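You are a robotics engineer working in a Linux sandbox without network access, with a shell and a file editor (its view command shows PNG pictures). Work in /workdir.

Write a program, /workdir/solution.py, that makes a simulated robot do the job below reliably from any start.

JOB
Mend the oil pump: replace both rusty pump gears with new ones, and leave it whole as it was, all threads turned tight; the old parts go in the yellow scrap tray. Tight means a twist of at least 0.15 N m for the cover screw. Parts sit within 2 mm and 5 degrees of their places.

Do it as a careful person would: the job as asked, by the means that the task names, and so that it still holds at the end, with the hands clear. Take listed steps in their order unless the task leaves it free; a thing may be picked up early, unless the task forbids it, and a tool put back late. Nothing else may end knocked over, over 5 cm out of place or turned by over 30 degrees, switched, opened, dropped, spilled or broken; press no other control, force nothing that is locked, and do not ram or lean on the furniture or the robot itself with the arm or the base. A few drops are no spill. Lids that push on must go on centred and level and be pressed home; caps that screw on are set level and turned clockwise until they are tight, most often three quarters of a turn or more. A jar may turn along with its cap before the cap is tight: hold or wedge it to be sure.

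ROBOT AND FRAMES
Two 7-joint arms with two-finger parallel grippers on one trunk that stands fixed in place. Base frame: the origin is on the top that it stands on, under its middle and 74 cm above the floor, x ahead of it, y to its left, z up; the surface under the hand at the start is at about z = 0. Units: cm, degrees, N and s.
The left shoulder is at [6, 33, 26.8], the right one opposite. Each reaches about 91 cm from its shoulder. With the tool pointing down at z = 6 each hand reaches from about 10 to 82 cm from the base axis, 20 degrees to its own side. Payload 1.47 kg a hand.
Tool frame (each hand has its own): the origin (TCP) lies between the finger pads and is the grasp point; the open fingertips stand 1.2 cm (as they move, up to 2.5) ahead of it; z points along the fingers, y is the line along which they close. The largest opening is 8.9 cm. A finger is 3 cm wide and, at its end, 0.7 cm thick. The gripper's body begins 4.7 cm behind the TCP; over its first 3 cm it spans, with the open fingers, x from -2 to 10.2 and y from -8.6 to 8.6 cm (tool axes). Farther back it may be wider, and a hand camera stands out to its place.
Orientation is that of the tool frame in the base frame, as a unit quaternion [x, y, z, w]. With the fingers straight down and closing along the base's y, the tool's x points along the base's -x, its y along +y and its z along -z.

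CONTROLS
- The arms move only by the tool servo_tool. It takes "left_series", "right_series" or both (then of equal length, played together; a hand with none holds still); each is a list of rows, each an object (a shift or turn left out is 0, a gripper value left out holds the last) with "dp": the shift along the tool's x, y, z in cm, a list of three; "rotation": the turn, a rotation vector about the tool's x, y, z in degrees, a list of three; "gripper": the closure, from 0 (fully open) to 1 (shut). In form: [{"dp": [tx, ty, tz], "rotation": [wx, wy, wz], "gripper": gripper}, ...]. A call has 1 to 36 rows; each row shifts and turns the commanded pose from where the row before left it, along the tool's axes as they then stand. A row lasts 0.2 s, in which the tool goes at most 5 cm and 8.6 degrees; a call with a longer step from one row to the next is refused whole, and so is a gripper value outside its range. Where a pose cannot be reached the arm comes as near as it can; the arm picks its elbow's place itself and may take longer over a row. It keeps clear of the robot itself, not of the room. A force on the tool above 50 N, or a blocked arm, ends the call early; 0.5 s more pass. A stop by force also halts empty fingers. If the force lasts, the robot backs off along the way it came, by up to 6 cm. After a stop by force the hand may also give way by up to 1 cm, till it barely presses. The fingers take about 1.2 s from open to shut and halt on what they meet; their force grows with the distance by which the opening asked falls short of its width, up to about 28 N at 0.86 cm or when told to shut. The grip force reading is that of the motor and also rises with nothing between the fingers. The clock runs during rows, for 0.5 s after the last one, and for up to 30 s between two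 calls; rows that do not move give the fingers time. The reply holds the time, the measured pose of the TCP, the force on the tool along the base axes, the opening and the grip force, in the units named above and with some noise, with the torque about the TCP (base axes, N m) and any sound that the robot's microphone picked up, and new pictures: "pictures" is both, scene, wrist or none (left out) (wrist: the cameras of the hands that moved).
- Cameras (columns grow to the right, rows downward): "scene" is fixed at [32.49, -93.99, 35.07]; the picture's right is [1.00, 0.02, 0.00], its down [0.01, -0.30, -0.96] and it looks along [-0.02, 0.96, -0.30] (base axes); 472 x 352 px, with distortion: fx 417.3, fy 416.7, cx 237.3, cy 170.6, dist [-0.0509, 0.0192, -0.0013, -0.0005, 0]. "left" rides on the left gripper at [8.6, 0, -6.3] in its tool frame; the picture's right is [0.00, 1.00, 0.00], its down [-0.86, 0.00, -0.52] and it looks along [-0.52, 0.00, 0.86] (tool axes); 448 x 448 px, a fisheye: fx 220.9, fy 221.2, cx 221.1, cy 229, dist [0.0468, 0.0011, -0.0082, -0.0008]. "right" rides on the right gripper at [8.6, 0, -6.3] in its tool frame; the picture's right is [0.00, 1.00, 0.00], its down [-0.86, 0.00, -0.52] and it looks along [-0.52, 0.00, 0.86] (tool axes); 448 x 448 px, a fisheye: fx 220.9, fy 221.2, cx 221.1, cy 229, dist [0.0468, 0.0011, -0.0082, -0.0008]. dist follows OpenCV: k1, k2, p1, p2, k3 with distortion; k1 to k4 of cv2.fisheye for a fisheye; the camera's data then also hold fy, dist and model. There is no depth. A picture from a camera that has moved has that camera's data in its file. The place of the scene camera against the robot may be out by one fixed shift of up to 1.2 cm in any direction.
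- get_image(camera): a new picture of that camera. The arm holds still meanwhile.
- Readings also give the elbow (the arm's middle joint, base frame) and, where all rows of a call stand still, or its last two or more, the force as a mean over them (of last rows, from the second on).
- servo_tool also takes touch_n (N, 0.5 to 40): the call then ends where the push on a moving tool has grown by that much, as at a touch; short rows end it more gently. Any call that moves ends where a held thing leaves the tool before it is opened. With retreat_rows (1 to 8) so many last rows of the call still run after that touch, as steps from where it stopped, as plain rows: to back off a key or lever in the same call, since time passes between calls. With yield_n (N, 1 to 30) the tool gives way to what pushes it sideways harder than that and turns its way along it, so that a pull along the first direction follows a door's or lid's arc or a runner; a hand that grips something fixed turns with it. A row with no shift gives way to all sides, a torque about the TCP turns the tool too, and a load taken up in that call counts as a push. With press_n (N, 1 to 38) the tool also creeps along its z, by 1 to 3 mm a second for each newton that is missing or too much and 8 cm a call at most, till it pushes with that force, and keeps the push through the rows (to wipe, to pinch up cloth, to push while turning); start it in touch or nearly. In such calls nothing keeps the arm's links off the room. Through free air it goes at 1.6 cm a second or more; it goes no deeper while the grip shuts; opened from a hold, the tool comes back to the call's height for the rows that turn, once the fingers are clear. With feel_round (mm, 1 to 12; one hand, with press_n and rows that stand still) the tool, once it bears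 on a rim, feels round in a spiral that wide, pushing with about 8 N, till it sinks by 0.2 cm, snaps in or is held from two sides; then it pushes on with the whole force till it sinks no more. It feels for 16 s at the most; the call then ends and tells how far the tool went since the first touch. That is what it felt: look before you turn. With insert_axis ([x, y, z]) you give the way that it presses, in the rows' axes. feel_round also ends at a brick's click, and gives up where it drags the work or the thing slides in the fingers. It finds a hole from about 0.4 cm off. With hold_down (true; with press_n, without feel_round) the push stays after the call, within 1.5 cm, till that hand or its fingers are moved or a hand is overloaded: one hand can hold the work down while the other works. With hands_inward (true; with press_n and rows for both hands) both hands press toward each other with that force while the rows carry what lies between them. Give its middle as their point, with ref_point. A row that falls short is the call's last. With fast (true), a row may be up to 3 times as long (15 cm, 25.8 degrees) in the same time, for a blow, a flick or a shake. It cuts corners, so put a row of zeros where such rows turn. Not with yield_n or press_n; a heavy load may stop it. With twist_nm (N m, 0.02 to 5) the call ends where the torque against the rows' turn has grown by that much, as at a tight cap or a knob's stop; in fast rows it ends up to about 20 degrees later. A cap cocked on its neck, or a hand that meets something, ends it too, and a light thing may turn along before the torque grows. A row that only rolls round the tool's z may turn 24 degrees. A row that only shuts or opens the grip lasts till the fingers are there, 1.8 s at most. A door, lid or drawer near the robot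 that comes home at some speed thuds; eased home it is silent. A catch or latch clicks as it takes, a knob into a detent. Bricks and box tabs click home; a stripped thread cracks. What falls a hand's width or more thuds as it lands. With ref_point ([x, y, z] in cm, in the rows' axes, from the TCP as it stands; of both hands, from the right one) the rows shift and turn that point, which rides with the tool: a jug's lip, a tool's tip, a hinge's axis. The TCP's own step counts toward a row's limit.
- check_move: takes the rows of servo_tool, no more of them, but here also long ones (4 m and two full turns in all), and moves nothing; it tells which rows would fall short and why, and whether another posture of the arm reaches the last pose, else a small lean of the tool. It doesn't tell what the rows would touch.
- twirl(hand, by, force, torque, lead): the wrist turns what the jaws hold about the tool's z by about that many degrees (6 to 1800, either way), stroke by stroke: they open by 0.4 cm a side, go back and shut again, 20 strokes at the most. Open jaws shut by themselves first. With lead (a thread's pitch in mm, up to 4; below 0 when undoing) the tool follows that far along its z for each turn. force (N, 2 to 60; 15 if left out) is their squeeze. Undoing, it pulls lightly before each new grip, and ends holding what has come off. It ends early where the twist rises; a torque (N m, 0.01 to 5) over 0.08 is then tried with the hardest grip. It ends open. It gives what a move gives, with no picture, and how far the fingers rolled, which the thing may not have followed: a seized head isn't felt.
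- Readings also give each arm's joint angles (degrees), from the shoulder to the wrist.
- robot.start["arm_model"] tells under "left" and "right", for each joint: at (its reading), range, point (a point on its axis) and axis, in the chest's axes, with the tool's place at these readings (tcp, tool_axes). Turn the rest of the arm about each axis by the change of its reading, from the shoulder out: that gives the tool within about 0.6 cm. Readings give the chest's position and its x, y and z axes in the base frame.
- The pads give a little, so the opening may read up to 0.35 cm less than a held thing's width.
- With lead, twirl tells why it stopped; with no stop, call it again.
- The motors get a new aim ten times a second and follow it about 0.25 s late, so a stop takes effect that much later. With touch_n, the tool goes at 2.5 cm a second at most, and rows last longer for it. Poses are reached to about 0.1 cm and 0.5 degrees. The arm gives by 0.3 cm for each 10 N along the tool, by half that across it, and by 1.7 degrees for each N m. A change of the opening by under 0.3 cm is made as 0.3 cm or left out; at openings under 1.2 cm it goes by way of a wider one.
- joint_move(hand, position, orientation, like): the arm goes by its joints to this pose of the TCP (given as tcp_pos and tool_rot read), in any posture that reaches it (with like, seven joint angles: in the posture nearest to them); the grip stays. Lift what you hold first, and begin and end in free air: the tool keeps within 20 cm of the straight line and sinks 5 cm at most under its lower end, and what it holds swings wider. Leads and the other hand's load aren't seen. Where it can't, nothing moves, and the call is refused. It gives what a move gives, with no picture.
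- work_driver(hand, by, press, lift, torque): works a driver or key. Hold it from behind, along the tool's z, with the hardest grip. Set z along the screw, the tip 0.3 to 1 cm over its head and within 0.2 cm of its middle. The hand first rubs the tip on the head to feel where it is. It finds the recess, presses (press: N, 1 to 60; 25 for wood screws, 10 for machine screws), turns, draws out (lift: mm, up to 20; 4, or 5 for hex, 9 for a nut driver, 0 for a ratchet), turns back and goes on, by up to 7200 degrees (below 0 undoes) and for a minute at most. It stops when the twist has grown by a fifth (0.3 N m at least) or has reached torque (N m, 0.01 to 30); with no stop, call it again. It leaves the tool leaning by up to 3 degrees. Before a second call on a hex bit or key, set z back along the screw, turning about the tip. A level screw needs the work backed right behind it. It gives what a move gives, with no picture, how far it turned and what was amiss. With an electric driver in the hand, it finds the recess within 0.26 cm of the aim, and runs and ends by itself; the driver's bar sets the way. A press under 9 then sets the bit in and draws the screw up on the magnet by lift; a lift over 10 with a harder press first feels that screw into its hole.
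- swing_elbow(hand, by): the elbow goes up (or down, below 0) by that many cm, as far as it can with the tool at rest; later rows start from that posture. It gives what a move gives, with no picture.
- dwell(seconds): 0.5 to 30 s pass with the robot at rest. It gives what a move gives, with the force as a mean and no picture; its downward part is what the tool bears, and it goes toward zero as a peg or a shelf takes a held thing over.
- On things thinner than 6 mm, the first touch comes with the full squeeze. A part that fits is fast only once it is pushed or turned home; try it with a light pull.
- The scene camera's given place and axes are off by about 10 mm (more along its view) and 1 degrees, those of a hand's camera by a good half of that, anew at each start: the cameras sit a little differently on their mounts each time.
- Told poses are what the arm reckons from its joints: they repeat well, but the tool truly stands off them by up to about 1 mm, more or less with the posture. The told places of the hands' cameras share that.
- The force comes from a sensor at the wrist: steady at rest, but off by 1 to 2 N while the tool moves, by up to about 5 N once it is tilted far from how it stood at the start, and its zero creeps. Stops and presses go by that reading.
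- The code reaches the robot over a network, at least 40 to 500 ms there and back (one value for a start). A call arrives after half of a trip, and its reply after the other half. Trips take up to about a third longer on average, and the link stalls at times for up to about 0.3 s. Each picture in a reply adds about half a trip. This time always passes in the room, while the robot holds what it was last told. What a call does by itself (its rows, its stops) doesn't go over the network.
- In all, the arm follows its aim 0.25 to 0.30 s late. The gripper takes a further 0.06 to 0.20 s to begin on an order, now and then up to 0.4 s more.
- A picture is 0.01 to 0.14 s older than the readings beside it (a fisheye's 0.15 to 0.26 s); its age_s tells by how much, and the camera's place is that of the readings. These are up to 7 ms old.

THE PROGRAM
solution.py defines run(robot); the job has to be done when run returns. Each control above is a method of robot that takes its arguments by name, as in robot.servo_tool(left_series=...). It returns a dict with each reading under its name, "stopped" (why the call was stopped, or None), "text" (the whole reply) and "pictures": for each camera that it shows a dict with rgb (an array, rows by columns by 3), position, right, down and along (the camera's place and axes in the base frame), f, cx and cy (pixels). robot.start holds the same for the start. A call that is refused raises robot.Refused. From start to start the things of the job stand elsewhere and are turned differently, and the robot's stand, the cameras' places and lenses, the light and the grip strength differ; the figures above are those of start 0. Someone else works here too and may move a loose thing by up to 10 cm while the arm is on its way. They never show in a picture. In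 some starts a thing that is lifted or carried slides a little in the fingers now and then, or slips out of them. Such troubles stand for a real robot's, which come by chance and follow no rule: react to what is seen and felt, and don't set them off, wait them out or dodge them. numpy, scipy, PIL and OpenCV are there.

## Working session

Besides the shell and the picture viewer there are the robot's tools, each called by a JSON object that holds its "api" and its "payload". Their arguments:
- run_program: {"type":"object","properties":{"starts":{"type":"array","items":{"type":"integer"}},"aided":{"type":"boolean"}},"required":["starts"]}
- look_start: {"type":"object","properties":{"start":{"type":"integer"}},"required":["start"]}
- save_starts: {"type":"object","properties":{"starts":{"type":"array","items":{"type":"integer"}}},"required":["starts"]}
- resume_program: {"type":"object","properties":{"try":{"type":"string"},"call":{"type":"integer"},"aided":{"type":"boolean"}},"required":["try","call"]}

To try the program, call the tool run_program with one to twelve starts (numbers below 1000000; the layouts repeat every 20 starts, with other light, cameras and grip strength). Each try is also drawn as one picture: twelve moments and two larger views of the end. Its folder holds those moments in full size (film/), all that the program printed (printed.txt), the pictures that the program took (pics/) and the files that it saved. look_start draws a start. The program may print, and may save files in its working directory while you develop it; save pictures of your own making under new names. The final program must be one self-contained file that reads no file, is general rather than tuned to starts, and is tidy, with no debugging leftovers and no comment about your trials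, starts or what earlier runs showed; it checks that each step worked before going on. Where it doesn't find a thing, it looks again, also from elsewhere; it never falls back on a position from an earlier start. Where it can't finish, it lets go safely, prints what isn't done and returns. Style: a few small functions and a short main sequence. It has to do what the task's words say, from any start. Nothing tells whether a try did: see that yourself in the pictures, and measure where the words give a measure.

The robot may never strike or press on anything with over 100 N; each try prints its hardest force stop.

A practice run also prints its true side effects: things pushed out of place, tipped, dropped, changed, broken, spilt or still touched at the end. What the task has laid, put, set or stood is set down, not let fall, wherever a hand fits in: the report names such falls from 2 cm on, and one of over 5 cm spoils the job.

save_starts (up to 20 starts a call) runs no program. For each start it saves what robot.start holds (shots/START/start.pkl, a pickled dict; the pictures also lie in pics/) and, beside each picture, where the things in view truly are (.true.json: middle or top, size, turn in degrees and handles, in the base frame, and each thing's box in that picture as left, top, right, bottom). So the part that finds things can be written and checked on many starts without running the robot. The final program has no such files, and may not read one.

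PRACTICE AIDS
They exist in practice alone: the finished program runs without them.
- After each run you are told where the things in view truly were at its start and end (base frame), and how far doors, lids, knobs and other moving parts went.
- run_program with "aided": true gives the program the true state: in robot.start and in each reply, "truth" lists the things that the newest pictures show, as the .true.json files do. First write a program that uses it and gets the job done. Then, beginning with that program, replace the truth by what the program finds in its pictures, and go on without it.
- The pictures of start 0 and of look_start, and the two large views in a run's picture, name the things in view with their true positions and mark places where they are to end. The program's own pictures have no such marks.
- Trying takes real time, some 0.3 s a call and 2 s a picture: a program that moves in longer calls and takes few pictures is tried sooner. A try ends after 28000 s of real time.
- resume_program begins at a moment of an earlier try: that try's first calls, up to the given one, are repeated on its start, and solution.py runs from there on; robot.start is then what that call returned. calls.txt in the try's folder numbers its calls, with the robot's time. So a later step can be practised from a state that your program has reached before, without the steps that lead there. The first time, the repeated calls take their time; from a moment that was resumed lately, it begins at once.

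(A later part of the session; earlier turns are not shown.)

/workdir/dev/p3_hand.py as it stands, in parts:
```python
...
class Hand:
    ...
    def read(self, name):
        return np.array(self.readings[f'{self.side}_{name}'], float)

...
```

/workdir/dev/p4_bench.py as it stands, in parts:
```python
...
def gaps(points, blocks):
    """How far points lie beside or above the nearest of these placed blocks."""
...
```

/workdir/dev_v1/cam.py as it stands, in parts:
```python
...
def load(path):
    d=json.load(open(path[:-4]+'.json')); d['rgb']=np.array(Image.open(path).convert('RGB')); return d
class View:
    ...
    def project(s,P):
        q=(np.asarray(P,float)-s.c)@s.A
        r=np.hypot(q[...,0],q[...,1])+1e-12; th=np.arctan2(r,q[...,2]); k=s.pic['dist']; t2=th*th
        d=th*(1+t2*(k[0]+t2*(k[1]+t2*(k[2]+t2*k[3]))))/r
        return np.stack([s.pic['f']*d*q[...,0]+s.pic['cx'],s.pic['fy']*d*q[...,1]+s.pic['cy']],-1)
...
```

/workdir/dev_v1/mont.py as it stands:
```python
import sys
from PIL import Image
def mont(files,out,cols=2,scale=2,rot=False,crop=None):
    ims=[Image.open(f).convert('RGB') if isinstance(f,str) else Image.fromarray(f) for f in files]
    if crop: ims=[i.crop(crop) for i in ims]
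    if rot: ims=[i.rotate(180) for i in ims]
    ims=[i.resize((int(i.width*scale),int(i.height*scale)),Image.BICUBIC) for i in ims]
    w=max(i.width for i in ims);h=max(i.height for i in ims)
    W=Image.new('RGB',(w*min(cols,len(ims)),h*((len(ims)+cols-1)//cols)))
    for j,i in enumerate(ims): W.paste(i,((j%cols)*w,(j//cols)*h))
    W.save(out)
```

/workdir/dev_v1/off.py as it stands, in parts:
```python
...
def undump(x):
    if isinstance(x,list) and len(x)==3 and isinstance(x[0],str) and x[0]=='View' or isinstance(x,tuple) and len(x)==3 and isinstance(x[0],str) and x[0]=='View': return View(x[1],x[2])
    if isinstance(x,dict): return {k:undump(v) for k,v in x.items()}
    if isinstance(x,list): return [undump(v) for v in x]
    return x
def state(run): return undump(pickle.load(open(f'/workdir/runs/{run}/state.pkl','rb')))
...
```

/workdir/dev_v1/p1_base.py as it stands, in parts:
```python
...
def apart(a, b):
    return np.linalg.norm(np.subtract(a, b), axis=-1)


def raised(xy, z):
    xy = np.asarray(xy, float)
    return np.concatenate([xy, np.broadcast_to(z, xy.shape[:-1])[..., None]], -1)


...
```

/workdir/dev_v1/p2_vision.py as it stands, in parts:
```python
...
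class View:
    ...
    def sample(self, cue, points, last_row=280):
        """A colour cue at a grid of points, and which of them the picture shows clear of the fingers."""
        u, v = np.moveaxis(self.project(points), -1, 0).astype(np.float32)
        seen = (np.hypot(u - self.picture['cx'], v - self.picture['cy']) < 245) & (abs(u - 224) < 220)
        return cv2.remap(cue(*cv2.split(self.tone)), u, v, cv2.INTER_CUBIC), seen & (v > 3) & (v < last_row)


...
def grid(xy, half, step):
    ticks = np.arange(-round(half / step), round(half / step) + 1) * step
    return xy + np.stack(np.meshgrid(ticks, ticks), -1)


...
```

{"api": "run_program", "payload": {"starts": [3,4,5,6,7,12,13,14,15,19], "aided": true}}

```text
start 3: the program ran to its end; ended at 474 s after 282 calls; force stops 0; side effects: none; picture: runs/022_start3/film.png
truly, at the start (base frame, cm): new pump gear middle [32.1, 8.2, 2.6], turned -170.0 degrees; new pump gear middle [12.8, 7.8, 2.6], turned -130.0 degrees; pump cover middle [22.2, 13.0, 6.1], turned -90.0 degrees; cover screw middle [18.7, 16.1, 5.4], turned -90.0 degrees; cover screw middle [25.7, 9.9, 5.4], turned -90.0 degrees; yellow scrap tray top [14.8, -14.8, 0.4], turned -115.0 degrees; red hex key middle [35.0, 33.1, 5.7], turned -128.0 degrees; leaflet middle [54.1, 5.2, 13.3], turned -94.0 degrees; gear board middle [31.7, 35.6, 1.6], turned -128.0 degrees
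truly, at the end (base frame, cm): new pump gear middle [39.8, 2.6, 2.2], turned -93.0 degrees; new pump gear middle [12.7, 7.8, 2.6], turned -135.0 degrees; pump cover middle [22.2, 13.0, 6.1], turned -90.0 degrees; cover screw middle [18.7, 16.1, 5.9], turned 144.0 degrees; cover screw middle [25.7, 9.9, 5.9], turned 132.0 degrees; yellow scrap tray top [14.8, -14.8, 0.4], turned -115.0 degrees; gear board middle [31.7, 35.6, 1.6], turned -128.0 degrees; red hex key middle [36.3, 31.6, 3.9], turned -126.0 degrees; connecting rod middle [31.0, -88.0, 8.0], turned -90.0 degrees; leaflet middle [54.1, 5.2, 13.3], turned -94.0 degrees; new piston middle [19.0, -90.5, 2.4], turned -66.0 degrees; gudgeon pin middle [22.7, -77.0, 3.8], turned -90.0 degrees; rod rack middle [31.0, -88.0, 5.1], turned -90.0 degrees; pin board middle [25.5, -77.0, 2.4], turned -90.0 degrees
rusty pump gear a part could not be picked up
rusty pump gear a part could not be picked up
new pump gear a part could not be picked up
new pump gear [39.8, 2.6, 2.2] 135 4 []
red hex key [36.3, 31.6, 3.9] 126 6 []
t 472.6 calls 282

start 4: the program ran to its end; ended at 488 s after 325 calls; force stops 0; side effects: none; picture: runs/022_start4/film.png
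truly, at the start (base frame, cm): new pump gear middle [38.8, -7.2, 2.6], turned 97.0 degrees; new pump gear middle [32.1, -1.4, 2.6], turned 52.0 degrees; pump cover middle [27.2, -12.0, 6.1], turned -90.0 degrees; cover screw middle [23.7, -8.9, 5.4], turned -90.0 degrees; cover screw middle [30.7, -15.1, 5.4], turned -90.0 degrees; yellow scrap tray top [40.8, -42.1, 0.4], turned -109.0 degrees; red hex key middle [24.6, 10.8, 5.7], turned -111.0 degrees; yellow scrap tray middle [40.8, -42.1, 1.5], turned -109.0 degrees; leaflet middle [62.1, -22.5, 13.3], turned -89.0 degrees; gear board middle [20.6, 12.3, 1.6], turned -111.0 degrees
truly, at the end (base frame, cm): new pump gear middle [39.4, -9.0, 2.2], turned 148.0 degrees; new pump gear middle [41.4, 5.7, 2.1], turned -41.0 degrees; pump cover middle [17.7, -14.6, 1.9], turned -100.0 degrees; cover screw middle [14.7, -10.9, 1.1], turned 102.0 degrees; cover screw middle [23.7, -16.2, 1.9], turned -126.0 degrees; rusty pump gear middle [28.6, -10.5, 5.9], turned -79.0 degrees; rusty pump gear middle [27.2, -13.8, 3.7], turned -71.0 degrees; yellow scrap tray top [40.8, -42.1, 0.4], turned -109.0 degrees; red hex key middle [41.3, -6.0, 0.9], turned 71.0 degrees; leaflet middle [62.1, -22.5, 13.3], turned -89.0 degrees; yellow scrap tray middle [40.8, -42.1, 1.5], turned -109.0 degrees; gear board middle [20.6, 12.3, 1.6], turned -111.0 degrees
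pump cover [17.7, -14.6, 1.9] 7 6 [([14.7, -10.9, 1.1], 24), ([23.7, -16.2, 1.9], 180)]
rusty pump gear [28.5, -10.9, 5.9] 1 6 []
rusty pump gear a part could not be picked up
new pump gear [41.4, 5.7, 2.1] 90 6 []
red hex key [41.3, -6.0, 0.9] 90 6 []
t 486.8 calls 325

start 5: the program ran to its end; ended at 594 s after 368 calls; force stops 0; side effects: none; picture: runs/022_start5/film.png
truly, at the start (base frame, cm): new pump gear middle [15.0, -0.3, 2.6], turned 42.0 degrees; new pump gear middle [30.2, 19.6, 2.6], turned 158.0 degrees; pump cover middle [27.2, -12.0, 6.1], turned -90.0 degrees; cover screw middle [23.7, -8.9, 5.4], turned -90.0 degrees; cover screw middle [30.7, -15.1, 5.4], turned -90.0 degrees; yellow scrap tray top [37.2, -35.8, 0.4], turned -67.0 degrees; red hex key middle [43.2, 5.1, 5.7], turned -106.0 degrees; yellow scrap tray middle [37.2, -35.8, 1.5], turned -67.0 degrees; leaflet middle [61.3, -8.6, 13.3], turned -89.0 degrees; gear board middle [39.2, 6.3, 1.6], turned -106.0 degrees
truly, at the end (base frame, cm): new pump gear middle [35.9, -56.0, 2.1], turned 127.0 degrees; new pump gear middle [24.3, 4.7, 2.2], turned 6.0 degrees; pump cover middle [42.7, -9.7, 1.3], turned -143.0 degrees; cover screw middle [51.0, -7.3, 0.6], turned 27.0 degrees; cover screw middle [38.2, -17.5, 0.6], turned -151.0 degrees; rusty pump gear middle [19.3, -29.5, 2.1], turned 17.0 degrees; rusty pump gear middle [27.2, -11.2, 4.8], turned 44.0 degrees; yellow scrap tray top [37.2, -35.8, 0.4], turned -67.0 degrees; red hex key middle [25.3, -21.5, 1.5], turned 102.0 degrees; yellow scrap tray middle [37.2, -35.8, 1.5], turned -67.0 degrees; gear board middle [39.2, 6.3, 1.6], turned -106.0 degrees; leaflet middle [61.3, -8.6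, 13.3], turned -89.0 degrees
pump cover [42.7, -9.7, 1.3] 180 6 [([51.0, -7.3, 0.6], 77), ([38.2, -17.5, 0.6], 77)]
rusty pump gear [29.4, -26.4, 2.1] 90 6 []
rusty pump gear [27.2, -10.8, 4.8] 133 6 []
new pump gear [24.3, 4.7, 2.2] 135 6 []
new pump gear [35.9, -56.0, 2.1] 90 6 []
red hex key [25.3, -21.5, 1.5] 88 6 []
t 592.2 calls 368

start 6: the program ran to its end; ended at 583 s after 345 calls; force stops 0; side effects: op gear0 on the floor; picture: runs/022_start6/film.png
truly, at the start (base frame, cm): new pump gear middle [6.7, 9.5, 2.6], turned 24.0 degrees; new pump gear middle [29.4, -0.6, 2.6], turned 6.0 degrees; pump cover middle [17.2, -12.0, 6.1], turned -90.0 degrees; cover screw middle [13.7, -8.9, 5.4], turned -90.0 degrees; cover screw middle [20.7, -15.1, 5.4], turned -90.0 degrees; yellow scrap tray top [30.0, -43.9, 0.4], turned -88.0 degrees; red hex key middle [31.5, 9.6, 5.7], turned -89.0 degrees; leaflet middle [56.8, -10.8, 13.3], turned -90.0 degrees; yellow scrap tray middle [30.0, -43.9, 1.5], turned -88.0 degrees; gear board middle [27.3, 9.6, 1.6], turned -89.0 degrees
truly, at the end (base frame, cm): new pump gear middle [-96.3, -19.8, -71.8], turned -47.0 degrees; new pump gear middle [45.1, -0.8, 2.2], turned -38.0 degrees; pump cover middle [26.1, -11.4, 1.8], turned -100.0 degrees; cover screw middle [23.3, -7.6, 1.9], turned 108.0 degrees; cover screw middle [28.8, -15.0, 1.1], turned 170.0 degrees; rusty pump gear middle [17.2, -10.2, 5.1], turned -92.0 degrees; rusty pump gear middle [17.2, -13.9, 3.7], turned -78.0 degrees; yellow scrap tray top [30.0, -43.9, 0.4], turned -88.0 degrees; red hex key middle [28.5, -9.9, 2.7], turned 26.0 degrees; gear board middle [27.3, 9.6, 1.6], turned -89.0 degrees; yellow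 scrap tray middle [30.0, -43.9, 1.5], turned -88.0 degrees; leaflet middle [56.8, -10.8, 13.3], turned -90.0 degrees
pump cover [26.0, -11.4, 1.8] 8 6 [([23.1, -7.6, 1.9], 25), ([28.7, -15.0, 1.1], 0)]
rusty pump gear [17.2, -10.2, 5.1] 28 6 []
rusty pump gear a part could not be picked up
new pump gear [45.1, -0.8, 2.2] 46 4 []
new pump gear [-96.3, -19.8, -71.8] 45 0 []
red hex key [28.5, -9.9, 2.7] 93 6 []
t 580.9 calls 345

start 7: the program ran to its end; ended at 440 s after 330 calls; force stops 0; side effects: none; picture: runs/022_start7/film.png
truly, at the start (base frame, cm): new pump gear middle [27.1, -12.6, 2.6], turned 50.0 degrees; new pump gear middle [31.8, -27.9, 2.6], turned 125.0 degrees; pump cover middle [22.2, -22.0, 6.1], turned -90.0 degrees; cover screw middle [18.7, -18.9, 5.4], turned -90.0 degrees; cover screw middle [25.7, -25.1, 5.4], turned -90.0 degrees; yellow scrap tray top [31.8, -43.7, 0.4], turned -109.0 degrees; red hex key middle [23.3, 3.8, 5.7], turned -61.0 degrees; leaflet middle [57.3, -28.2, 13.3], turned -98.0 degrees; yellow scrap tray middle [31.8, -43.7, 1.5], turned -109.0 degrees; gear board middle [19.6, 1.7, 1.6], turned -61.0 degrees
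truly, at the end (base frame, cm): new pump gear middle [27.2, -12.6, 2.6], turned 57.0 degrees; new pump gear middle [33.5, -31.5, 2.1], turned -155.0 degrees; pump cover middle [33.0, -20.1, 1.3], turned -100.0 degrees; cover screw middle [31.0, -10.6, 0.5], turned 93.0 degrees; cover screw middle [35.8, -23.8, 1.1], turned 138.0 degrees; rusty pump gear middle [31.0, -26.5, 2.1], turned 139.0 degrees; yellow scrap tray top [31.9, -43.7, 0.4], turned -109.0 degrees; red hex key middle [14.3, -12.6, 1.6], turned 90.0 degrees; gear board middle [19.6, 1.7, 1.6], turned -61.0 degrees; yellow scrap tray middle [31.9, -43.7, 1.5], turned -109.0 degrees
pump cover [32.9, -20.1, 1.3] 0 6 [([31.0, -10.6, 0.5], 76), ([35.8, -23.9, 1.1], 0)]
rusty pump gear [31.0, -26.5, 2.1] 90 6 []
rusty pump gear [-2.0, -63.6, 2.1] 90 6 []
new pump gear a part could not be picked up
red hex key [14.3, -12.6, 1.6] 90 6 []
t 439.3 calls 330

start 12: the program ran to its end; ended at 386 s after 288 calls; force stops 0; side effects: none; picture: runs/022_start12/film.png
truly, at the start (base frame, cm): new pump gear middle [19.5, 3.5, 2.6], turned -90.0 degrees; new pump gear middle [37.2, -16.0, 2.6], turned -163.0 degrees; pump cover middle [27.2, -12.0, 6.1], turned -90.0 degrees; cover screw middle [23.7, -8.9, 5.4], turned -90.0 degrees; cover screw middle [30.7, -15.1, 5.4], turned -90.0 degrees; yellow scrap tray top [23.5, -45.4, 0.4], turned -88.0 degrees; red hex key middle [43.6, 12.3, 5.7], turned -76.0 degrees; leaflet middle [60.7, -9.8, 13.3], turned -90.0 degrees; gear board middle [39.5, 11.2, 1.6], turned -76.0 degrees; yellow scrap tray middle [23.5, -45.4, 1.5], turned -88.0 degrees
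truly, at the end (base frame, cm): new pump gear middle [32.3, 4.5, 2.2], turned -140.0 degrees; new pump gear middle [49.1, -21.6, 2.3], turned 136.0 degrees; pump cover middle [27.2, -12.0, 6.1], turned -90.0 degrees; cover screw middle [23.7, -8.9, 5.9], turned 150.0 degrees; cover screw middle [30.7, -15.1, 5.9], turned 155.0 degrees; yellow scrap tray top [23.5, -45.4, 0.4], turned -88.0 degrees; red hex key middle [41.9, 13.7, 7.6], turned -87.0 degrees; gear board middle [39.6, 11.2, 1.6], turned -76.0 degrees; leaflet middle [60.7, -9.8, 13.3], turned -90.0 degrees
rusty pump gear a part could not be picked up
rusty pump gear a part could not be picked up
new pump gear [32.2, 4.5, 2.2] 45 6 []
new pump gear [49.1, -21.6, 2.3] 55 5 []
red hex key [41.9, 13.7, 7.6] 26 6 []
t 385.4 calls 288

start 13: the program ran to its end; ended at 493 s after 403 calls; force stops 0; side effects: none; picture: runs/022_start13/film.png
truly, at the start (base frame, cm): new pump gear middle [14.8, 9.6, 2.6], turned -54.0 degrees; new pump gear middle [29.2, -1.3, 2.6], turned -64.0 degrees; pump cover middle [27.2, 8.0, 6.1], turned -90.0 degrees; cover screw middle [23.7, 11.1, 5.4], turned -90.0 degrees; cover screw middle [30.7, 4.9, 5.4], turned -90.0 degrees; yellow scrap tray top [20.2, -16.7, 0.4], turned -69.0 degrees; red hex key middle [35.5, 26.0, 5.7], turned -106.0 degrees; leaflet middle [54.2, 16.1, 13.3], turned -88.0 degrees; gear board middle [31.5, 27.1, 1.6], turned -106.0 degrees; yellow scrap tray middle [20.2, -16.7, 1.5], turned -69.0 degrees
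truly, at the end (base frame, cm): new pump gear middle [26.0, 6.4, 7.4], turned -44.0 degrees; new pump gear middle [35.4, -14.9, 2.1], turned -160.0 degrees; pump cover middle [40.1, 0.0, 1.3], turned -82.0 degrees; cover screw middle [43.2, 2.3, 0.6], turned -46.0 degrees; cover screw middle [41.2, -4.9, 0.6], turned -137.0 degrees; rusty pump gear middle [22.1, 2.5, 3.0], turned 39.0 degrees; rusty pump gear middle [27.2, 6.2, 3.7], turned -64.0 degrees; yellow scrap tray top [20.2, -16.7, 0.4], turned -69.0 degrees; red hex key middle [38.0, -3.3, 4.3], turned -26.0 degrees; gear board middle [31.5, 27.1, 1.6], turned -106.0 degrees; yellow scrap tray middle [20.2, -16.7, 1.5], turned -69.0 degrees; leaflet middle [54.3, 16.1, 13.3], turned -87.0 degrees; connecting rod middle [36.0, -93.0, 8.0], turned -90.0 degrees; gudgeon pin middle [27.7, -82.0, 3.8], turned -90.0 degrees; new piston middle [24.0, -95.5, 2.4], turned -66.0 degrees; rod rack middle [36.0, -93.0, 5.1], turned -90.0 degrees
pump cover [39.9, -0.2, 1.3] 180 5 [([43.2, 2.3, 0.6], 77), ([41.2, -4.9, 0.6], 77)]
rusty pump gear [22.1, 2.5, 3.0] 46 6 []
new pump gear [35.4, -14.9, 2.1] 90 6 []
new pump gear [26.0, 6.4, 7.4] 0 6 []
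red hex key [38.0, -3.3, 4.3] 133 6 []
t 492.6 calls 403

start 14: the program ran to its end; ended at 558 s after 334 calls; force stops 0; side effects: none; picture: runs/022_start14/film.png
truly, at the start (base frame, cm): new pump gear middle [22.3, 6.0, 2.6], turned 175.0 degrees; new pump gear middle [38.6, -24.2, 2.6], turned -146.0 degrees; pump cover middle [27.2, -22.0, 6.1], turned -90.0 degrees; cover screw middle [23.7, -18.9, 5.4], turned -90.0 degrees; cover screw middle [30.7, -25.1, 5.4], turned -90.0 degrees; yellow scrap tray top [19.5, -52.1, 0.4], turned -86.0 degrees; red hex key middle [26.3, -3.0, 5.7], turned -77.0 degrees; gear board middle [22.2, -3.9, 1.6], turned -77.0 degrees; yellow scrap tray middle [19.5, -52.1, 1.5], turned -86.0 degrees; leaflet middle [59.5, -32.5, 13.3], turned -85.0 degrees
truly, at the end (base frame, cm): new pump gear middle [34.6, -13.1, 2.1], turned -56.0 degrees; new pump gear middle [42.0, -41.7, 2.1], turned -119.0 degrees; pump cover middle [29.9, -31.3, 3.6], turned -93.0 degrees; cover screw middle [21.5, -36.9, 0.6], turned -131.0 degrees; cover screw middle [30.7, -47.9, 0.6], turned 70.0 degrees; rusty pump gear middle [27.3, -20.1, 5.1], turned -89.0 degrees; rusty pump gear middle [27.2, -23.8, 3.7], turned -73.0 degrees; yellow scrap tray top [19.5, -52.1, 0.4], turned -86.0 degrees; red hex key middle [44.0, -38.3, 5.3], turned -25.0 degrees; yellow scrap tray middle [19.5, -52.1, 1.5], turned -86.0 degrees; leaflet middle [59.5, -32.5, 13.3], turned -85.0 degrees; gear board middle [22.2, -3.8, 1.6], turned -76.0 degrees
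pump cover [29.9, -30.4, 3.8] 34 6 [([21.5, -36.9, 0.6], 89), ([30.7, -47.9, 0.6], 77)]
rusty pump gear [27.3, -20.1, 5.1] 15 6 []
rusty pump gear a part could not be picked up
new pump gear [34.6, -13.1, 2.1] 90 6 []
new pump gear [41.8, -42.0, 2.1] 90 6 []
red hex key [44.0, -38.3, 5.3] 180 5 []
t 556.1 calls 334

start 15: the program ran to its end; ended at 479 s after 325 calls; force stops 0; side effects: none; picture: runs/022_start15/film.png
truly, at the start (base frame, cm): new pump gear middle [10.8, -10.0, 2.6], turned -142.0 degrees; new pump gear middle [21.2, 18.0, 2.6], turned 161.0 degrees; pump cover middle [22.2, -17.0, 6.1], turned -90.0 degrees; cover screw middle [18.7, -13.9, 5.4], turned -90.0 degrees; cover screw middle [25.7, -20.1, 5.4], turned -90.0 degrees; yellow scrap tray top [27.9, -40.4, 0.4], turned -101.0 degrees; red hex key middle [41.2, -6.2, 5.7], turned -82.0 degrees; gear board middle [37.1, -6.7, 1.6], turned -82.0 degrees; leaflet middle [57.5, -14.3, 13.3], turned -93.0 degrees; yellow scrap tray middle [27.9, -40.4, 1.5], turned -101.0 degrees
truly, at the end (base frame, cm): new pump gear middle [12.0, -21.6, 2.1], turned -173.0 degrees; new pump gear middle [21.1, 17.9, 2.6], turned 166.0 degrees; pump cover middle [22.2, -17.0, 6.1], turned -90.0 degrees; cover screw middle [18.7, -13.9, 5.9], turned 141.0 degrees; cover screw middle [23.3, -25.0, 1.3], turned 150.0 degrees; yellow scrap tray top [27.9, -40.4, 0.4], turned -101.0 degrees; red hex key middle [26.7, -26.2, 0.9], turned 101.0 degrees; gear board middle [37.1, -6.7, 1.6], turned -82.0 degrees; yellow scrap tray middle [27.9, -40.4, 1.5], turned -101.0 degrees; leaflet middle [57.5, -14.3, 13.3], turned -93.0 degrees
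rusty pump gear a part could not be picked up
rusty pump gear a part could not be picked up
new pump gear [12.0, -21.6, 2.1] 90 4 []
red hex key [26.7, -26.2, 0.9] 90 6 []
t 478.6 calls 325

start 19: the program ran to its end; ended at 591 s after 370 calls; force stops 0; side effects: none; picture: runs/022_start19/film.png
truly, at the start (base frame, cm): new pump gear middle [15.1, 3.4, 2.6], turned -162.0 degrees; new pump gear middle [31.3, 1.1, 2.6], turned 33.0 degrees; pump cover middle [22.2, -7.0, 6.1], turned -90.0 degrees; cover screw middle [18.7, -3.9, 5.4], turned -90.0 degrees; cover screw middle [25.7, -10.1, 5.4], turned -90.0 degrees; yellow scrap tray top [25.3, -35.1, 0.4], turned -110.0 degrees; leaflet middle [47.8, 1.2, 13.3], turned -95.0 degrees; yellow scrap tray middle [25.3, -35.1, 1.5], turned -110.0 degrees; red hex key middle [28.9, 19.0, 5.7], turned -88.0 degrees; gear board middle [24.7, 18.9, 1.6], turned -88.0 degrees
truly, at the end (base frame, cm): new pump gear middle [17.3, -1.2, 3.4], turned -152.0 degrees; new pump gear middle [24.3, -3.3, 6.5], turned 54.0 degrees; pump cover middle [10.2, -11.9, 1.3], turned -61.0 degrees; cover screw middle [13.5, -7.8, 0.5], turned 45.0 degrees; cover screw middle [-8.9, -15.5, 0.5], turned -124.0 degrees; rusty pump gear middle [21.8, -16.9, 2.2], turned 24.0 degrees; rusty pump gear middle [22.2, -7.7, 4.5], turned -93.0 degrees; yellow scrap tray top [25.3, -35.1, 0.4], turned -110.0 degrees; red hex key middle [29.0, 19.0, 5.7], turned -88.0 degrees; gear board middle [24.7, 18.9, 1.6], turned -88.0 degrees; leaflet middle [47.8, 1.2, 13.3], turned -95.0 degrees; yellow scrap tray middle [25.3, -35.1, 1.5], turned -110.0 degrees
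pump cover [10.2, -11.9, 1.3] 180 6 [([13.5, -7.8, 0.5], 76), ([-8.9, -15.5, 0.5], 76)]
rusty pump gear [21.8, -16.9, 2.2] 45 6 []
rusty pump gear [22.3, -6.7, 4.9] 58 6 []
new pump gear [24.3, -3.3, 6.5] 36 6 []
new pump gear [17.3, -1.2, 3.4] 12 6 []
red hex key [29.0, 19.0, 5.7] 2 6 []
t 589.3 calls 370
```

```bash
cd /workdir
cat > dev/drops.py <<'E'
exec(open('/workdir/dev/off.py').read())
def drops(*runs):
    out=[]
    for r in runs:
        for f in sorted(glob.glob(f'/workdir/runs/{r}_start*/state.pkl')):
            for d in undump(pickle.load(open(f,'rb'))).get('drops',[]):
                if len(d['views'])>2: d['run']=f.split('/')[-2]; out.append(d)
    return out
def crop(v,c,half=6,size=170):
    p=v.project(np.array(c,float)); r=half/apart(v.origin,c)*221
    M=np.array([[2*r/size,0,p[0]-r],[0,2*r/size,p[1]-r]])
    return cv2.warpAffine(v.picture['rgb'],M,(size,size),flags=cv2.WARP_INVERSE_MAP|cv2.INTER_CUBIC),M
E
cat > /tmp/a.py <<'E'
exec(open('/workdir/dev/drops.py').read())
D=drops('022')
for i,d in enumerate(D): print(i,d['run'][4:],d['name'][:5],d['truth']['centre'],d['truth']['tilt'],end=' | ')
sel=[d for d in D if 'gear' in d['name'] and d['truth']['centre'][2]>2.9]
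ims=[crop(d['views'][k],d['truth']['centre'])[0] for k in (0,2,3) for d in sel]
mont(ims,'/tmp/a.png',len(sel),1)
E
python3 /tmp/a.py
```

```text
0 start12 new p [32.2, 4.5, 2.2] 45 | 1 start12 new p [49.1, -21.6, 2.3] 55 | 2 start12 red h [41.9, 13.7, 7.6] 26 | 3 start13 pump  [39.9, -0.2, 1.3] 180 | 4 start13 rusty [22.1, 2.5, 3.0] 46 | 5 start13 new p [35.4, -14.9, 2.1] 90 | 6 start13 new p [26.0, 6.4, 7.4] 0 | 7 start13 red h [38.0, -3.3, 4.3] 133 | 8 start14 pump  [29.9, -30.4, 3.8] 34 | 9 start14 rusty [27.3, -20.1, 5.1] 15 | 10 start14 new p [34.6, -13.1, 2.1] 90 | 11 start14 new p [41.8, -42.0, 2.1] 90 | 12 start14 red h [44.0, -38.3, 5.3] 180 | 13 start15 new p [12.0, -21.6, 2.1] 90 | 14 start15 red h [26.7, -26.2, 0.9] 90 | 15 start19 pump  [10.2, -11.9, 1.3] 180 | 16 start19 rusty [21.8, -16.9, 2.2] 45 | 17 start19 rusty [22.3, -6.7, 4.9] 58 | 18 start19 new p [24.3, -3.3, 6.5] 36 | 19 start19 new p [17.3, -1.2, 3.4] 12 | 20 start19 red h [29.0, 19.0, 5.7] 2 | 21 start3 new p [39.8, 2.6, 2.2] 135 | 22 start3 red h [36.3, 31.6, 3.9] 126 | 23 start4 pump  [17.7, -14.6, 1.9] 7 | 24 start4 rusty [28.5, -10.9, 5.9] 1 | 25 start4 new p [41.4, 5.7, 2.1] 90 | 26 start4 red h [41.3, -6.0, 0.9] 90 | 27 start5 pump  [42.7, -9.7, 1.3] 180 | 28 start5 rusty [29.4, -26.4, 2.1] 90 | 29 start5 rusty [27.2, -10.8, 4.8] 133 | 30 start5 new p [24.3, 4.7, 2.2] 135 | 31 start5 new p [35.9, -56.0, 2.1] 90 | 32 start5 red h [25.3, -21.5, 1.5] 88 | 33 start6 pump  [26.0, -11.4, 1.8] 8 | 34 start6 rusty [17.2, -10.2, 5.1] 28 | 35 start6 new p [45.1, -0.8, 2.2] 46 | 36 start6 red h [28.5, -9.9, 2.7] 93 | 37 start7 pump  [32.9, -20.1, 1.3] 0 | 38 start7 rusty [31.0, -26.5, 2.1] 90 | 39 start7 rusty [-2.0, -63.6, 2.1] 90 | 40 start7 red h [14.3, -12.6, 1.6] 90 | 
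```

View /tmp/a.png

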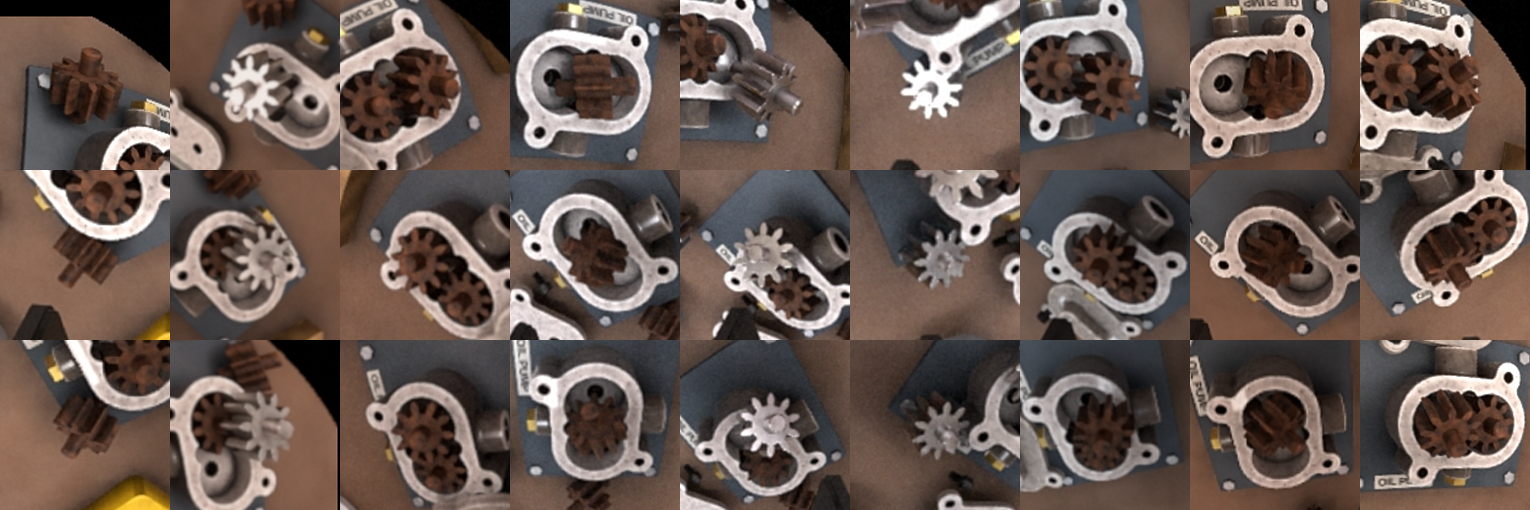

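```bash
cd /workdir; cat > /tmp/a.py <<'E'
exec(open('/workdir/dev/drops.py').read())
D=drops('022')
def rust(r,g,b): return np.clip((r-g-.02)*10,0,1)*np.clip(-g*4-.6,0,1)
def shiny(r,g,b): return np.clip((b-r-.08)*10,0,1)*np.clip(1-(b-r-.42-np.clip(g,0,1)*.4)*8,0,1)
sel=[D[i] for i in (4,17,28,38,39,16,5,18,19,1,8,23)]
ims=[]
for row in range(3):
  for d in sel:
    v=d['views'][2]; im,M=crop(v,d['truth']['centre'],7,125)
    if row:
        t=cv2.warpAffine(v.tone,M,(125,125),flags=cv2.WARP_INVERSE_MAP|cv2.INTER_CUBIC); r,g,b=cv2.split(t)
        im=np.stack([128+(r-g)*400,128+g*90,128+(b-g)*400],-1) if row==1 else np.stack([rust(r,g,b)*255,shiny(r,g,b)*255,shiny(r,g,b)*255],-1)
        im=np.uint8(np.clip(im,0,255))
    ims.append(im)
mont(ims,'/tmp/a.png',len(sel),1)
for d in sel:
    T=np.array([cv2.getRectSubPix(v.tone,(9,9),tuple(map(float,v.project(np.array(d['truth']['centre']))))).reshape(-1,3) for v in d['views']]).reshape(-1,3)
    print(d['name'][:5],'r-g',np.percentile(T[:,0]-T[:,1],[10,50,90]),'b-r',np.percentile(T[:,2]-T[:,0],[10,50,90]),'g',np.percentile(T[:,1],[10,50,90]))
E
python3 /tmp/a.py
```

```text
rusty r-g [0.11 0.16 0.24] b-r [-0.39 -0.24 -0.15] g [-1.2  -0.63 -0.36]
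rusty r-g [0.11 0.15 0.21] b-r [-0.34 -0.23 -0.16] g [-0.98 -0.62 -0.35]
rusty r-g [0.08 0.15 0.28] b-r [-0.5  -0.23 -0.11] g [-1.11 -0.68 -0.32]
rusty r-g [0.09 0.17 0.26] b-r [-0.47 -0.28 -0.13] g [-1.1  -0.8  -0.54]
rusty r-g [0.1  0.16 0.23] b-r [-0.4  -0.26 -0.12] g [-0.91 -0.7  -0.47]
rusty r-g [0.11 0.16 0.23] b-r [-0.38 -0.25 -0.16] g [-0.88 -0.62 -0.35]
new p r-g [-0.23 -0.16 -0.1 ] b-r [0.18 0.28 0.4 ] g [-0.2   0.22  0.75]
new p r-g [-0.15 -0.11 -0.08] b-r [0.16 0.23 0.29] g [-0.31  0.19  0.53]
new p r-g [-0.21 -0.17 -0.12] b-r [0.2  0.3  0.35] g [0.04 0.33 0.84]
new p r-g [-0.17 -0.13 -0.09] b-r [0.11 0.25 0.3 ] g [-1.11  0.14  0.38]
pump  r-g [-0.14 -0.12 -0.1 ] b-r [0.17 0.2  0.22] g [0.22 0.39 0.49]
pump  r-g [-0.16 -0.14 -0.12] b-r [0.2  0.23 0.26] g [0.19 0.37 0.56]
```

View /tmp/a.png

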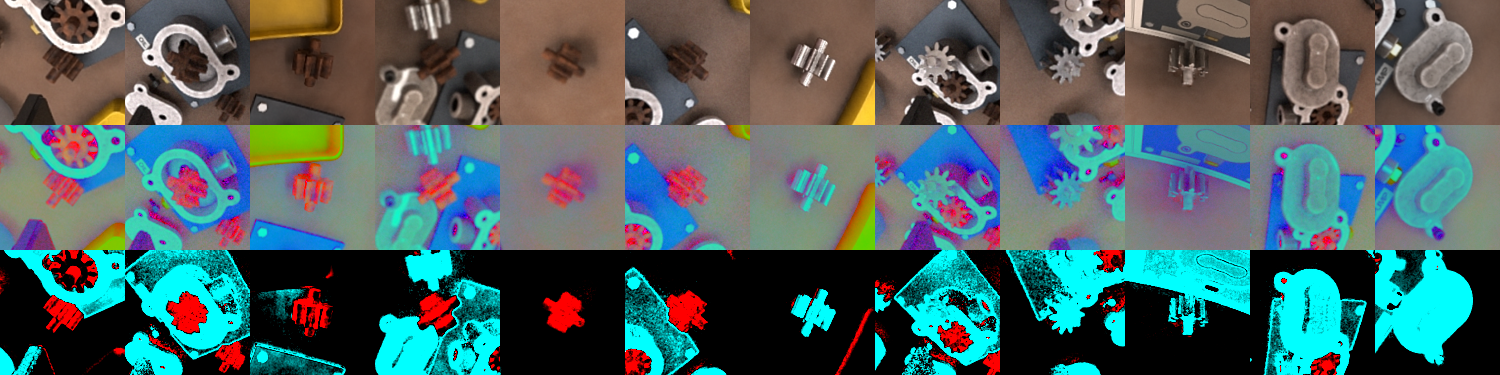

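```bash
cd /workdir; cat > /tmp/a.py <<'E'
exec(open('/workdir/dev/drops.py').read())
D=drops('022')
def rust(r,g,b): return np.clip((r-g-.04)*14,0,1)*np.clip(-g*5-.5,0,1)*np.clip(3-(r-g)*6,0,1)
def grey(r,g,b): return np.clip((b-r-.08)*12,0,1)*np.clip((g*.25-(b-r)+.36)*10,0,1)
def carve(views,cue,xy,half,step):
    cells=np.stack([raised(grid(xy,half,step),z) for z in np.arange(step/2,9,step)],2)
    shown=np.array([view.sample(cue,cells.reshape(len(cells),-1,3)) for view in views])
    miss=np.sum((1-np.clip(shown[:,0],0,1))*shown[:,1],0); seen=shown[:,1].sum(0)
    return cells,(np.clip(1-2*miss/np.maximum(seen,1),0,1)*(seen>=min(3,len(views)-1))).reshape(cells.shape[:3])
for i,d in enumerate(D):
    cue={'rusty':rust,'new p':grey,'red h':red,'pump ':grey}[d['name'][:5]]
    t=time.time(); step=.4
    cells,solid=carve(d['views'],cue,d['xy'],12,step)
    B=d['blocks'].copy()
    if cue is grey: B[(B[:,5]>4)&(B[:,5]<7),5]=12
    solid[gaps(cells,B)<.2]=0
    sig={'rusty':1.3,'new p':1.3,'red h':1.3,'pump ':2.}[d['name'][:5]]
    sm=ndimage.gaussian_filter(solid,sig/step,mode='constant')
    c=np.array(d['truth']['centre'])
    near=apart(cells,c)<(6 if cue is red else 4)
    k=np.unravel_index((sm*near).argmax(),sm.shape); p=cells[k]
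    w=solid*(apart(cells,p)<{'rusty':3,'new p':3,'red h':4.5,'pump ':6}[d['name'][:5]]); m=np.tensordot(w,cells,3)/(w.sum()+1e-9)
    other=(sm*(apart(cells,p)>6)); ko=np.unravel_index(other.argmax(),sm.shape)
    print(i,d['name'][:5],c,d['truth']['tilt'],'err',np.round(m-c,1),f'pk {sm[k]:.2f} vol {w.sum()*step**3:.0f} other {other.max():.2f}',np.round(cells[ko]) if other.max()>.1 else '',f'{time.time()-t:.1f}')
E
python3 /tmp/a.py | sort -k2,2 -s
```

```text
0 new p [32.2  4.5  2.2] 45 err [ 0.1 -0.3  0. ] pk 0.23 vol 17 other 0.02  10.7
1 new p [ 49.1 -21.6   2.3] 55 err [-1.1  0.1  0.8] pk 0.20 vol 13 other 0.04  7.3
5 new p [ 35.4 -14.9   2.1] 90 err [ 0.1 -0.1  0.4] pk 0.40 vol 32 other 0.78 [40. -2.  3.] 4.9
6 new p [26.   6.4  7.4] 0 err [-2.9  0.1 -3. ] pk 0.03 vol 3 other 0.78 [38.  0.  3.] 4.8
10 new p [ 34.6 -13.1   2.1] 90 err [-0.  -0.1  0.4] pk 0.41 vol 34 other 0.21 [ 39. -23.   4.] 7.9
11 new p [ 41.8 -42.    2.1] 90 err [ 0.  -0.   0.4] pk 0.46 vol 39 other 0.66 [ 31. -32.   2.] 6.6
13 new p [ 12.  -21.6   2.1] 90 err [ 0.  -0.3  0.2] pk 0.48 vol 43 other 0.90 [  9. -30.   3.] 6.0
18 new p [24.3 -3.3  6.5] 36 err [0.8 0.6 0.1] pk 0.15 vol 9 other 0.40 [16.  3.  4.] 7.6
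19 new p [17.3 -1.2  3.4] 12 err [-0.  -0.4  0.4] pk 0.41 vol 33 other 0.68 [ 12. -11.   3.] 7.5
21 new p [39.8  2.6  2.2] 135 err [ 0.5 -0.1  0.3] pk 0.34 vol 25 other 0.07  6.0
25 new p [41.4  5.7  2.1] 90 err [-0.   0.   0.4] pk 0.47 vol 39 other 0.29 [39. -7.  4.] 5.6
30 new p [24.3  4.7  2.2] 135 err [-0.4  0.3  0.1] pk 0.23 vol 16 other 0.22 [15. -0.  4.] 5.2
31 new p [ 35.9 -56.    2.1] 90 err [-0.  -0.1  0.5] pk 0.42 vol 35 other 0.00  5.2
35 new p [45.1 -0.8  2.2] 46 err [-0.2 -0.2  0.4] pk 0.23 vol 18 other 0.15 [49. 10.  1.] 7.1
3 pump  [39.9 -0.2  1.3] 180 err [0.3 0.  1.6] pk 0.63 vol 296 other 0.20 [44.  4.  2.] 8.9
8 pump  [ 29.9 -30.4   3.8] 34 err [-0.1  0.5 -0.1] pk 0.65 vol 259 other 0.17 [ 38. -24.   3.] 4.8
15 pump  [ 10.2 -11.9   1.3] 180 err [0.3 0.  1.5] pk 0.62 vol 275 other 0.17 [ 12. -17.   1.] 8.8
23 pump  [ 17.7 -14.6   1.9] 7 err [ 0.2 -0.1  0.6] pk 0.61 vol 239 other 0.15 [20. -9.  1.] 4.5
27 pump  [42.7 -9.7  1.3] 180 err [0.  0.  1.5] pk 0.61 vol 263 other 0.16 [ 37. -11.   1.] 5.0
33 pump  [ 26.  -11.4   1.8] 8 err [-0.2 -0.1  0.7] pk 0.59 vol 215 other 0.14 [27. -6.  1.] 8.5
37 pump  [ 32.9 -20.1   1.3] 0 err [-0.   0.3  0.8] pk 0.57 vol 208 other 0.21 [ 32. -26.   3.] 9.4
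2 red h [41.9 13.7  7.6] 26 err [-1.2  2.3  0.9] pk 0.02 vol 1 other 0.00  7.5
7 red h [38.  -3.3  4.3] 133 err [-1.5 -2.6 -2.5] pk 0.47 vol 55 other 0.03  4.5
12 red h [ 44.  -38.3   5.3] 180 err [-0.1 -0.  -3.6] pk 0.40 vol 44 other 0.02  6.0
14 red h [ 26.7 -26.2   0.9] 90 err [4.  0.8 0.7] pk 0.45 vol 51 other 0.03  7.5
20 red h [29.  19.   5.7] 2 err [0.9 1.3 2. ] pk 0.02 vol 1 other 0.00  7.4
22 red h [36.3 31.6  3.9] 126 err [ 2.7 -2.  -2.2] pk 0.48 vol 55 other 0.03  6.6
26 red h [41.3 -6.   0.9] 90 err [-4.   1.3  0.8] pk 0.46 vol 52 other 0.02  4.9
32 red h [ 25.3 -21.5   1.5] 88 err [4.1 0.7 0.6] pk 0.47 vol 51 other 0.02  4.6
36 red h [28.5 -9.9  2.7] 93 err [-2.2  3.7 -0.2] pk 0.50 vol 58 other 0.03  8.2
40 red h [ 14.3 -12.6   1.6] 90 err [4.1 0.  0.4] pk 0.49 vol 55 other 0.03  7.9
4 rusty [22.1  2.5  3. ] 46 err [ 0.1 -0.1 -0. ] pk 0.40 vol 30 other 0.01  6.5
9 rusty [ 27.3 -20.1   5.1] 15 err [ 0.2 -1.2  0.9] pk 0.10 vol 7 other 0.01  6.0
16 rusty [ 21.8 -16.9   2.2] 45 err [ 0.2 -0.1 -0.1] pk 0.47 vol 36 other 0.01  7.4
17 rusty [22.3 -6.7  4.9] 58 err [ 0.2 -0.2  1. ] pk 0.24 vol 14 other 0.42 [ 22. -17.   3.] 7.8
24 rusty [ 28.5 -10.9   5.9] 1 err [ 0.  -0.4  0.3] pk 0.18 vol 12 other 0.00  5.2
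28 rusty [ 29.4 -26.4   2.1] 90 err [ 0.1 -0.   0.1] pk 0.41 vol 34 other 0.01  5.3
29 rusty [ 27.2 -10.8   4.8] 133 err [-0.1 -0.   1.1] pk 0.23 vol 15 other 0.01  5.0
34 rusty [ 17.2 -10.2   5.1] 28 err [ 0.  -0.4  1. ] pk 0.20 vol 15 other 0.01  7.8
38 rusty [ 31.  -26.5   2.1] 90 err [ 0.1 -0.1  0. ] pk 0.46 vol 36 other 0.03  10.4
39 rusty [ -2.  -63.6   2.1] 90 err [-0.1  0.   0. ] pk 0.50 vol 41 other 0.00  8.6
```

```bash
cd /workdir; grep -h "work_" runs/020_*/log.txt | sed 's/.*J7 [-0-9.]*//' | cut -c1-260 | head -14; grep -B3 "work_" runs/020_start1/log.txt | cut -c1-170 | head -9; cat > /tmp/a.py <<'E'
exec(open('/workdir/dev/drops.py').read())
D=drops('022')
sel=[D[i] for i in (2,7,12,14,22,26,32,36,40)]
ims=[crop(d['views'][2],d['truth']['centre'],9,190)[0] for d in sel]
sel=[D[i] for i in (3,8,15,23,27,33,37)]
ims+=[crop(d['views'][2],d['truth']['centre'],10,190)[0] for d in sel]
mont(ims,'/tmp/a.png',8,1)
E
python3 /tmp/a.py
```

```text
 turned: 4.0 / stopped: the twist has grown
 turned: 4.0 / stopped: the twist has grown
 turned: 4.0 / stopped: the twist has grown
 turned: 19.0 / stopped: the twist has grown
 turned: 4.0 / stopped: the twist has grown
 turned: 34.0 / stopped: the twist has grown
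 turned: 4.0 / stopped: the twist has grown
 turned: 0.0 / stopped: the twist has grown
 turned: 3.0 / stopped: the twist has grown
 turned: 4.0 / stopped: the twist has grown
 turned: 4.0 / stopped: the twist has grown
 turned: 4.0 / stopped: the twist has grown
 turned: 4.0 / stopped: the twist has grown
 turned: 4.0 / stopped: the twist has grown
 660.2 #306    servo l 12  [25.64,9.94,19.59] h10.4 w 1.80 F [0.10,-0.10,-1.00] Tz 0.01 J7 50.70 
 661.5 #308    pic left red hex key[25.7, 9.9, 13.9]y-169
 662.8 #309    servo l 1  [25.72,9.94,18.26] h10.6 w 1.80 F [0.00,-0.20,-0.80] Tz 0.01 J7 50.80 
 682.7 #310    work_ l 0 {'hand': 'left', 'by': 2200, 'press': 10, 'lift': 5, 'torque': 0.35} [25.64,10.06,17.07] h-16.3 w 1.80 F [0.10,-0.30,-0.40] Tz 0.01 J7 25.50 turn
--
 686.8 #312    servo l 4  [18.68,16.16,19.71] h7.0 w 1.80 F [-0.10,-0.10,-1.00] Tz 0.01 J7 46.00 
 688.0 #314    pic left cover screw[25.7, 9.9, 5.4]y109 red hex key[18.6, 16.2, 14.0]y-173
 689.5 #315    servo l 1  [18.72,16.14,18.24] h7.0 w 1.80 F [0.10,-0.20,-0.80] Tz 0.02 J7 45.90 
 708.0 #316    work_ l 0 {'hand': 'left', 'by': 2200, 'press': 10, 'lift': 5, 'torque': 0.35} [18.73,15.99,17.05] h-19.7 w 1.80 F [-0.30,0.70,0.50] Tz 0.01 J7 24.20 turne
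```

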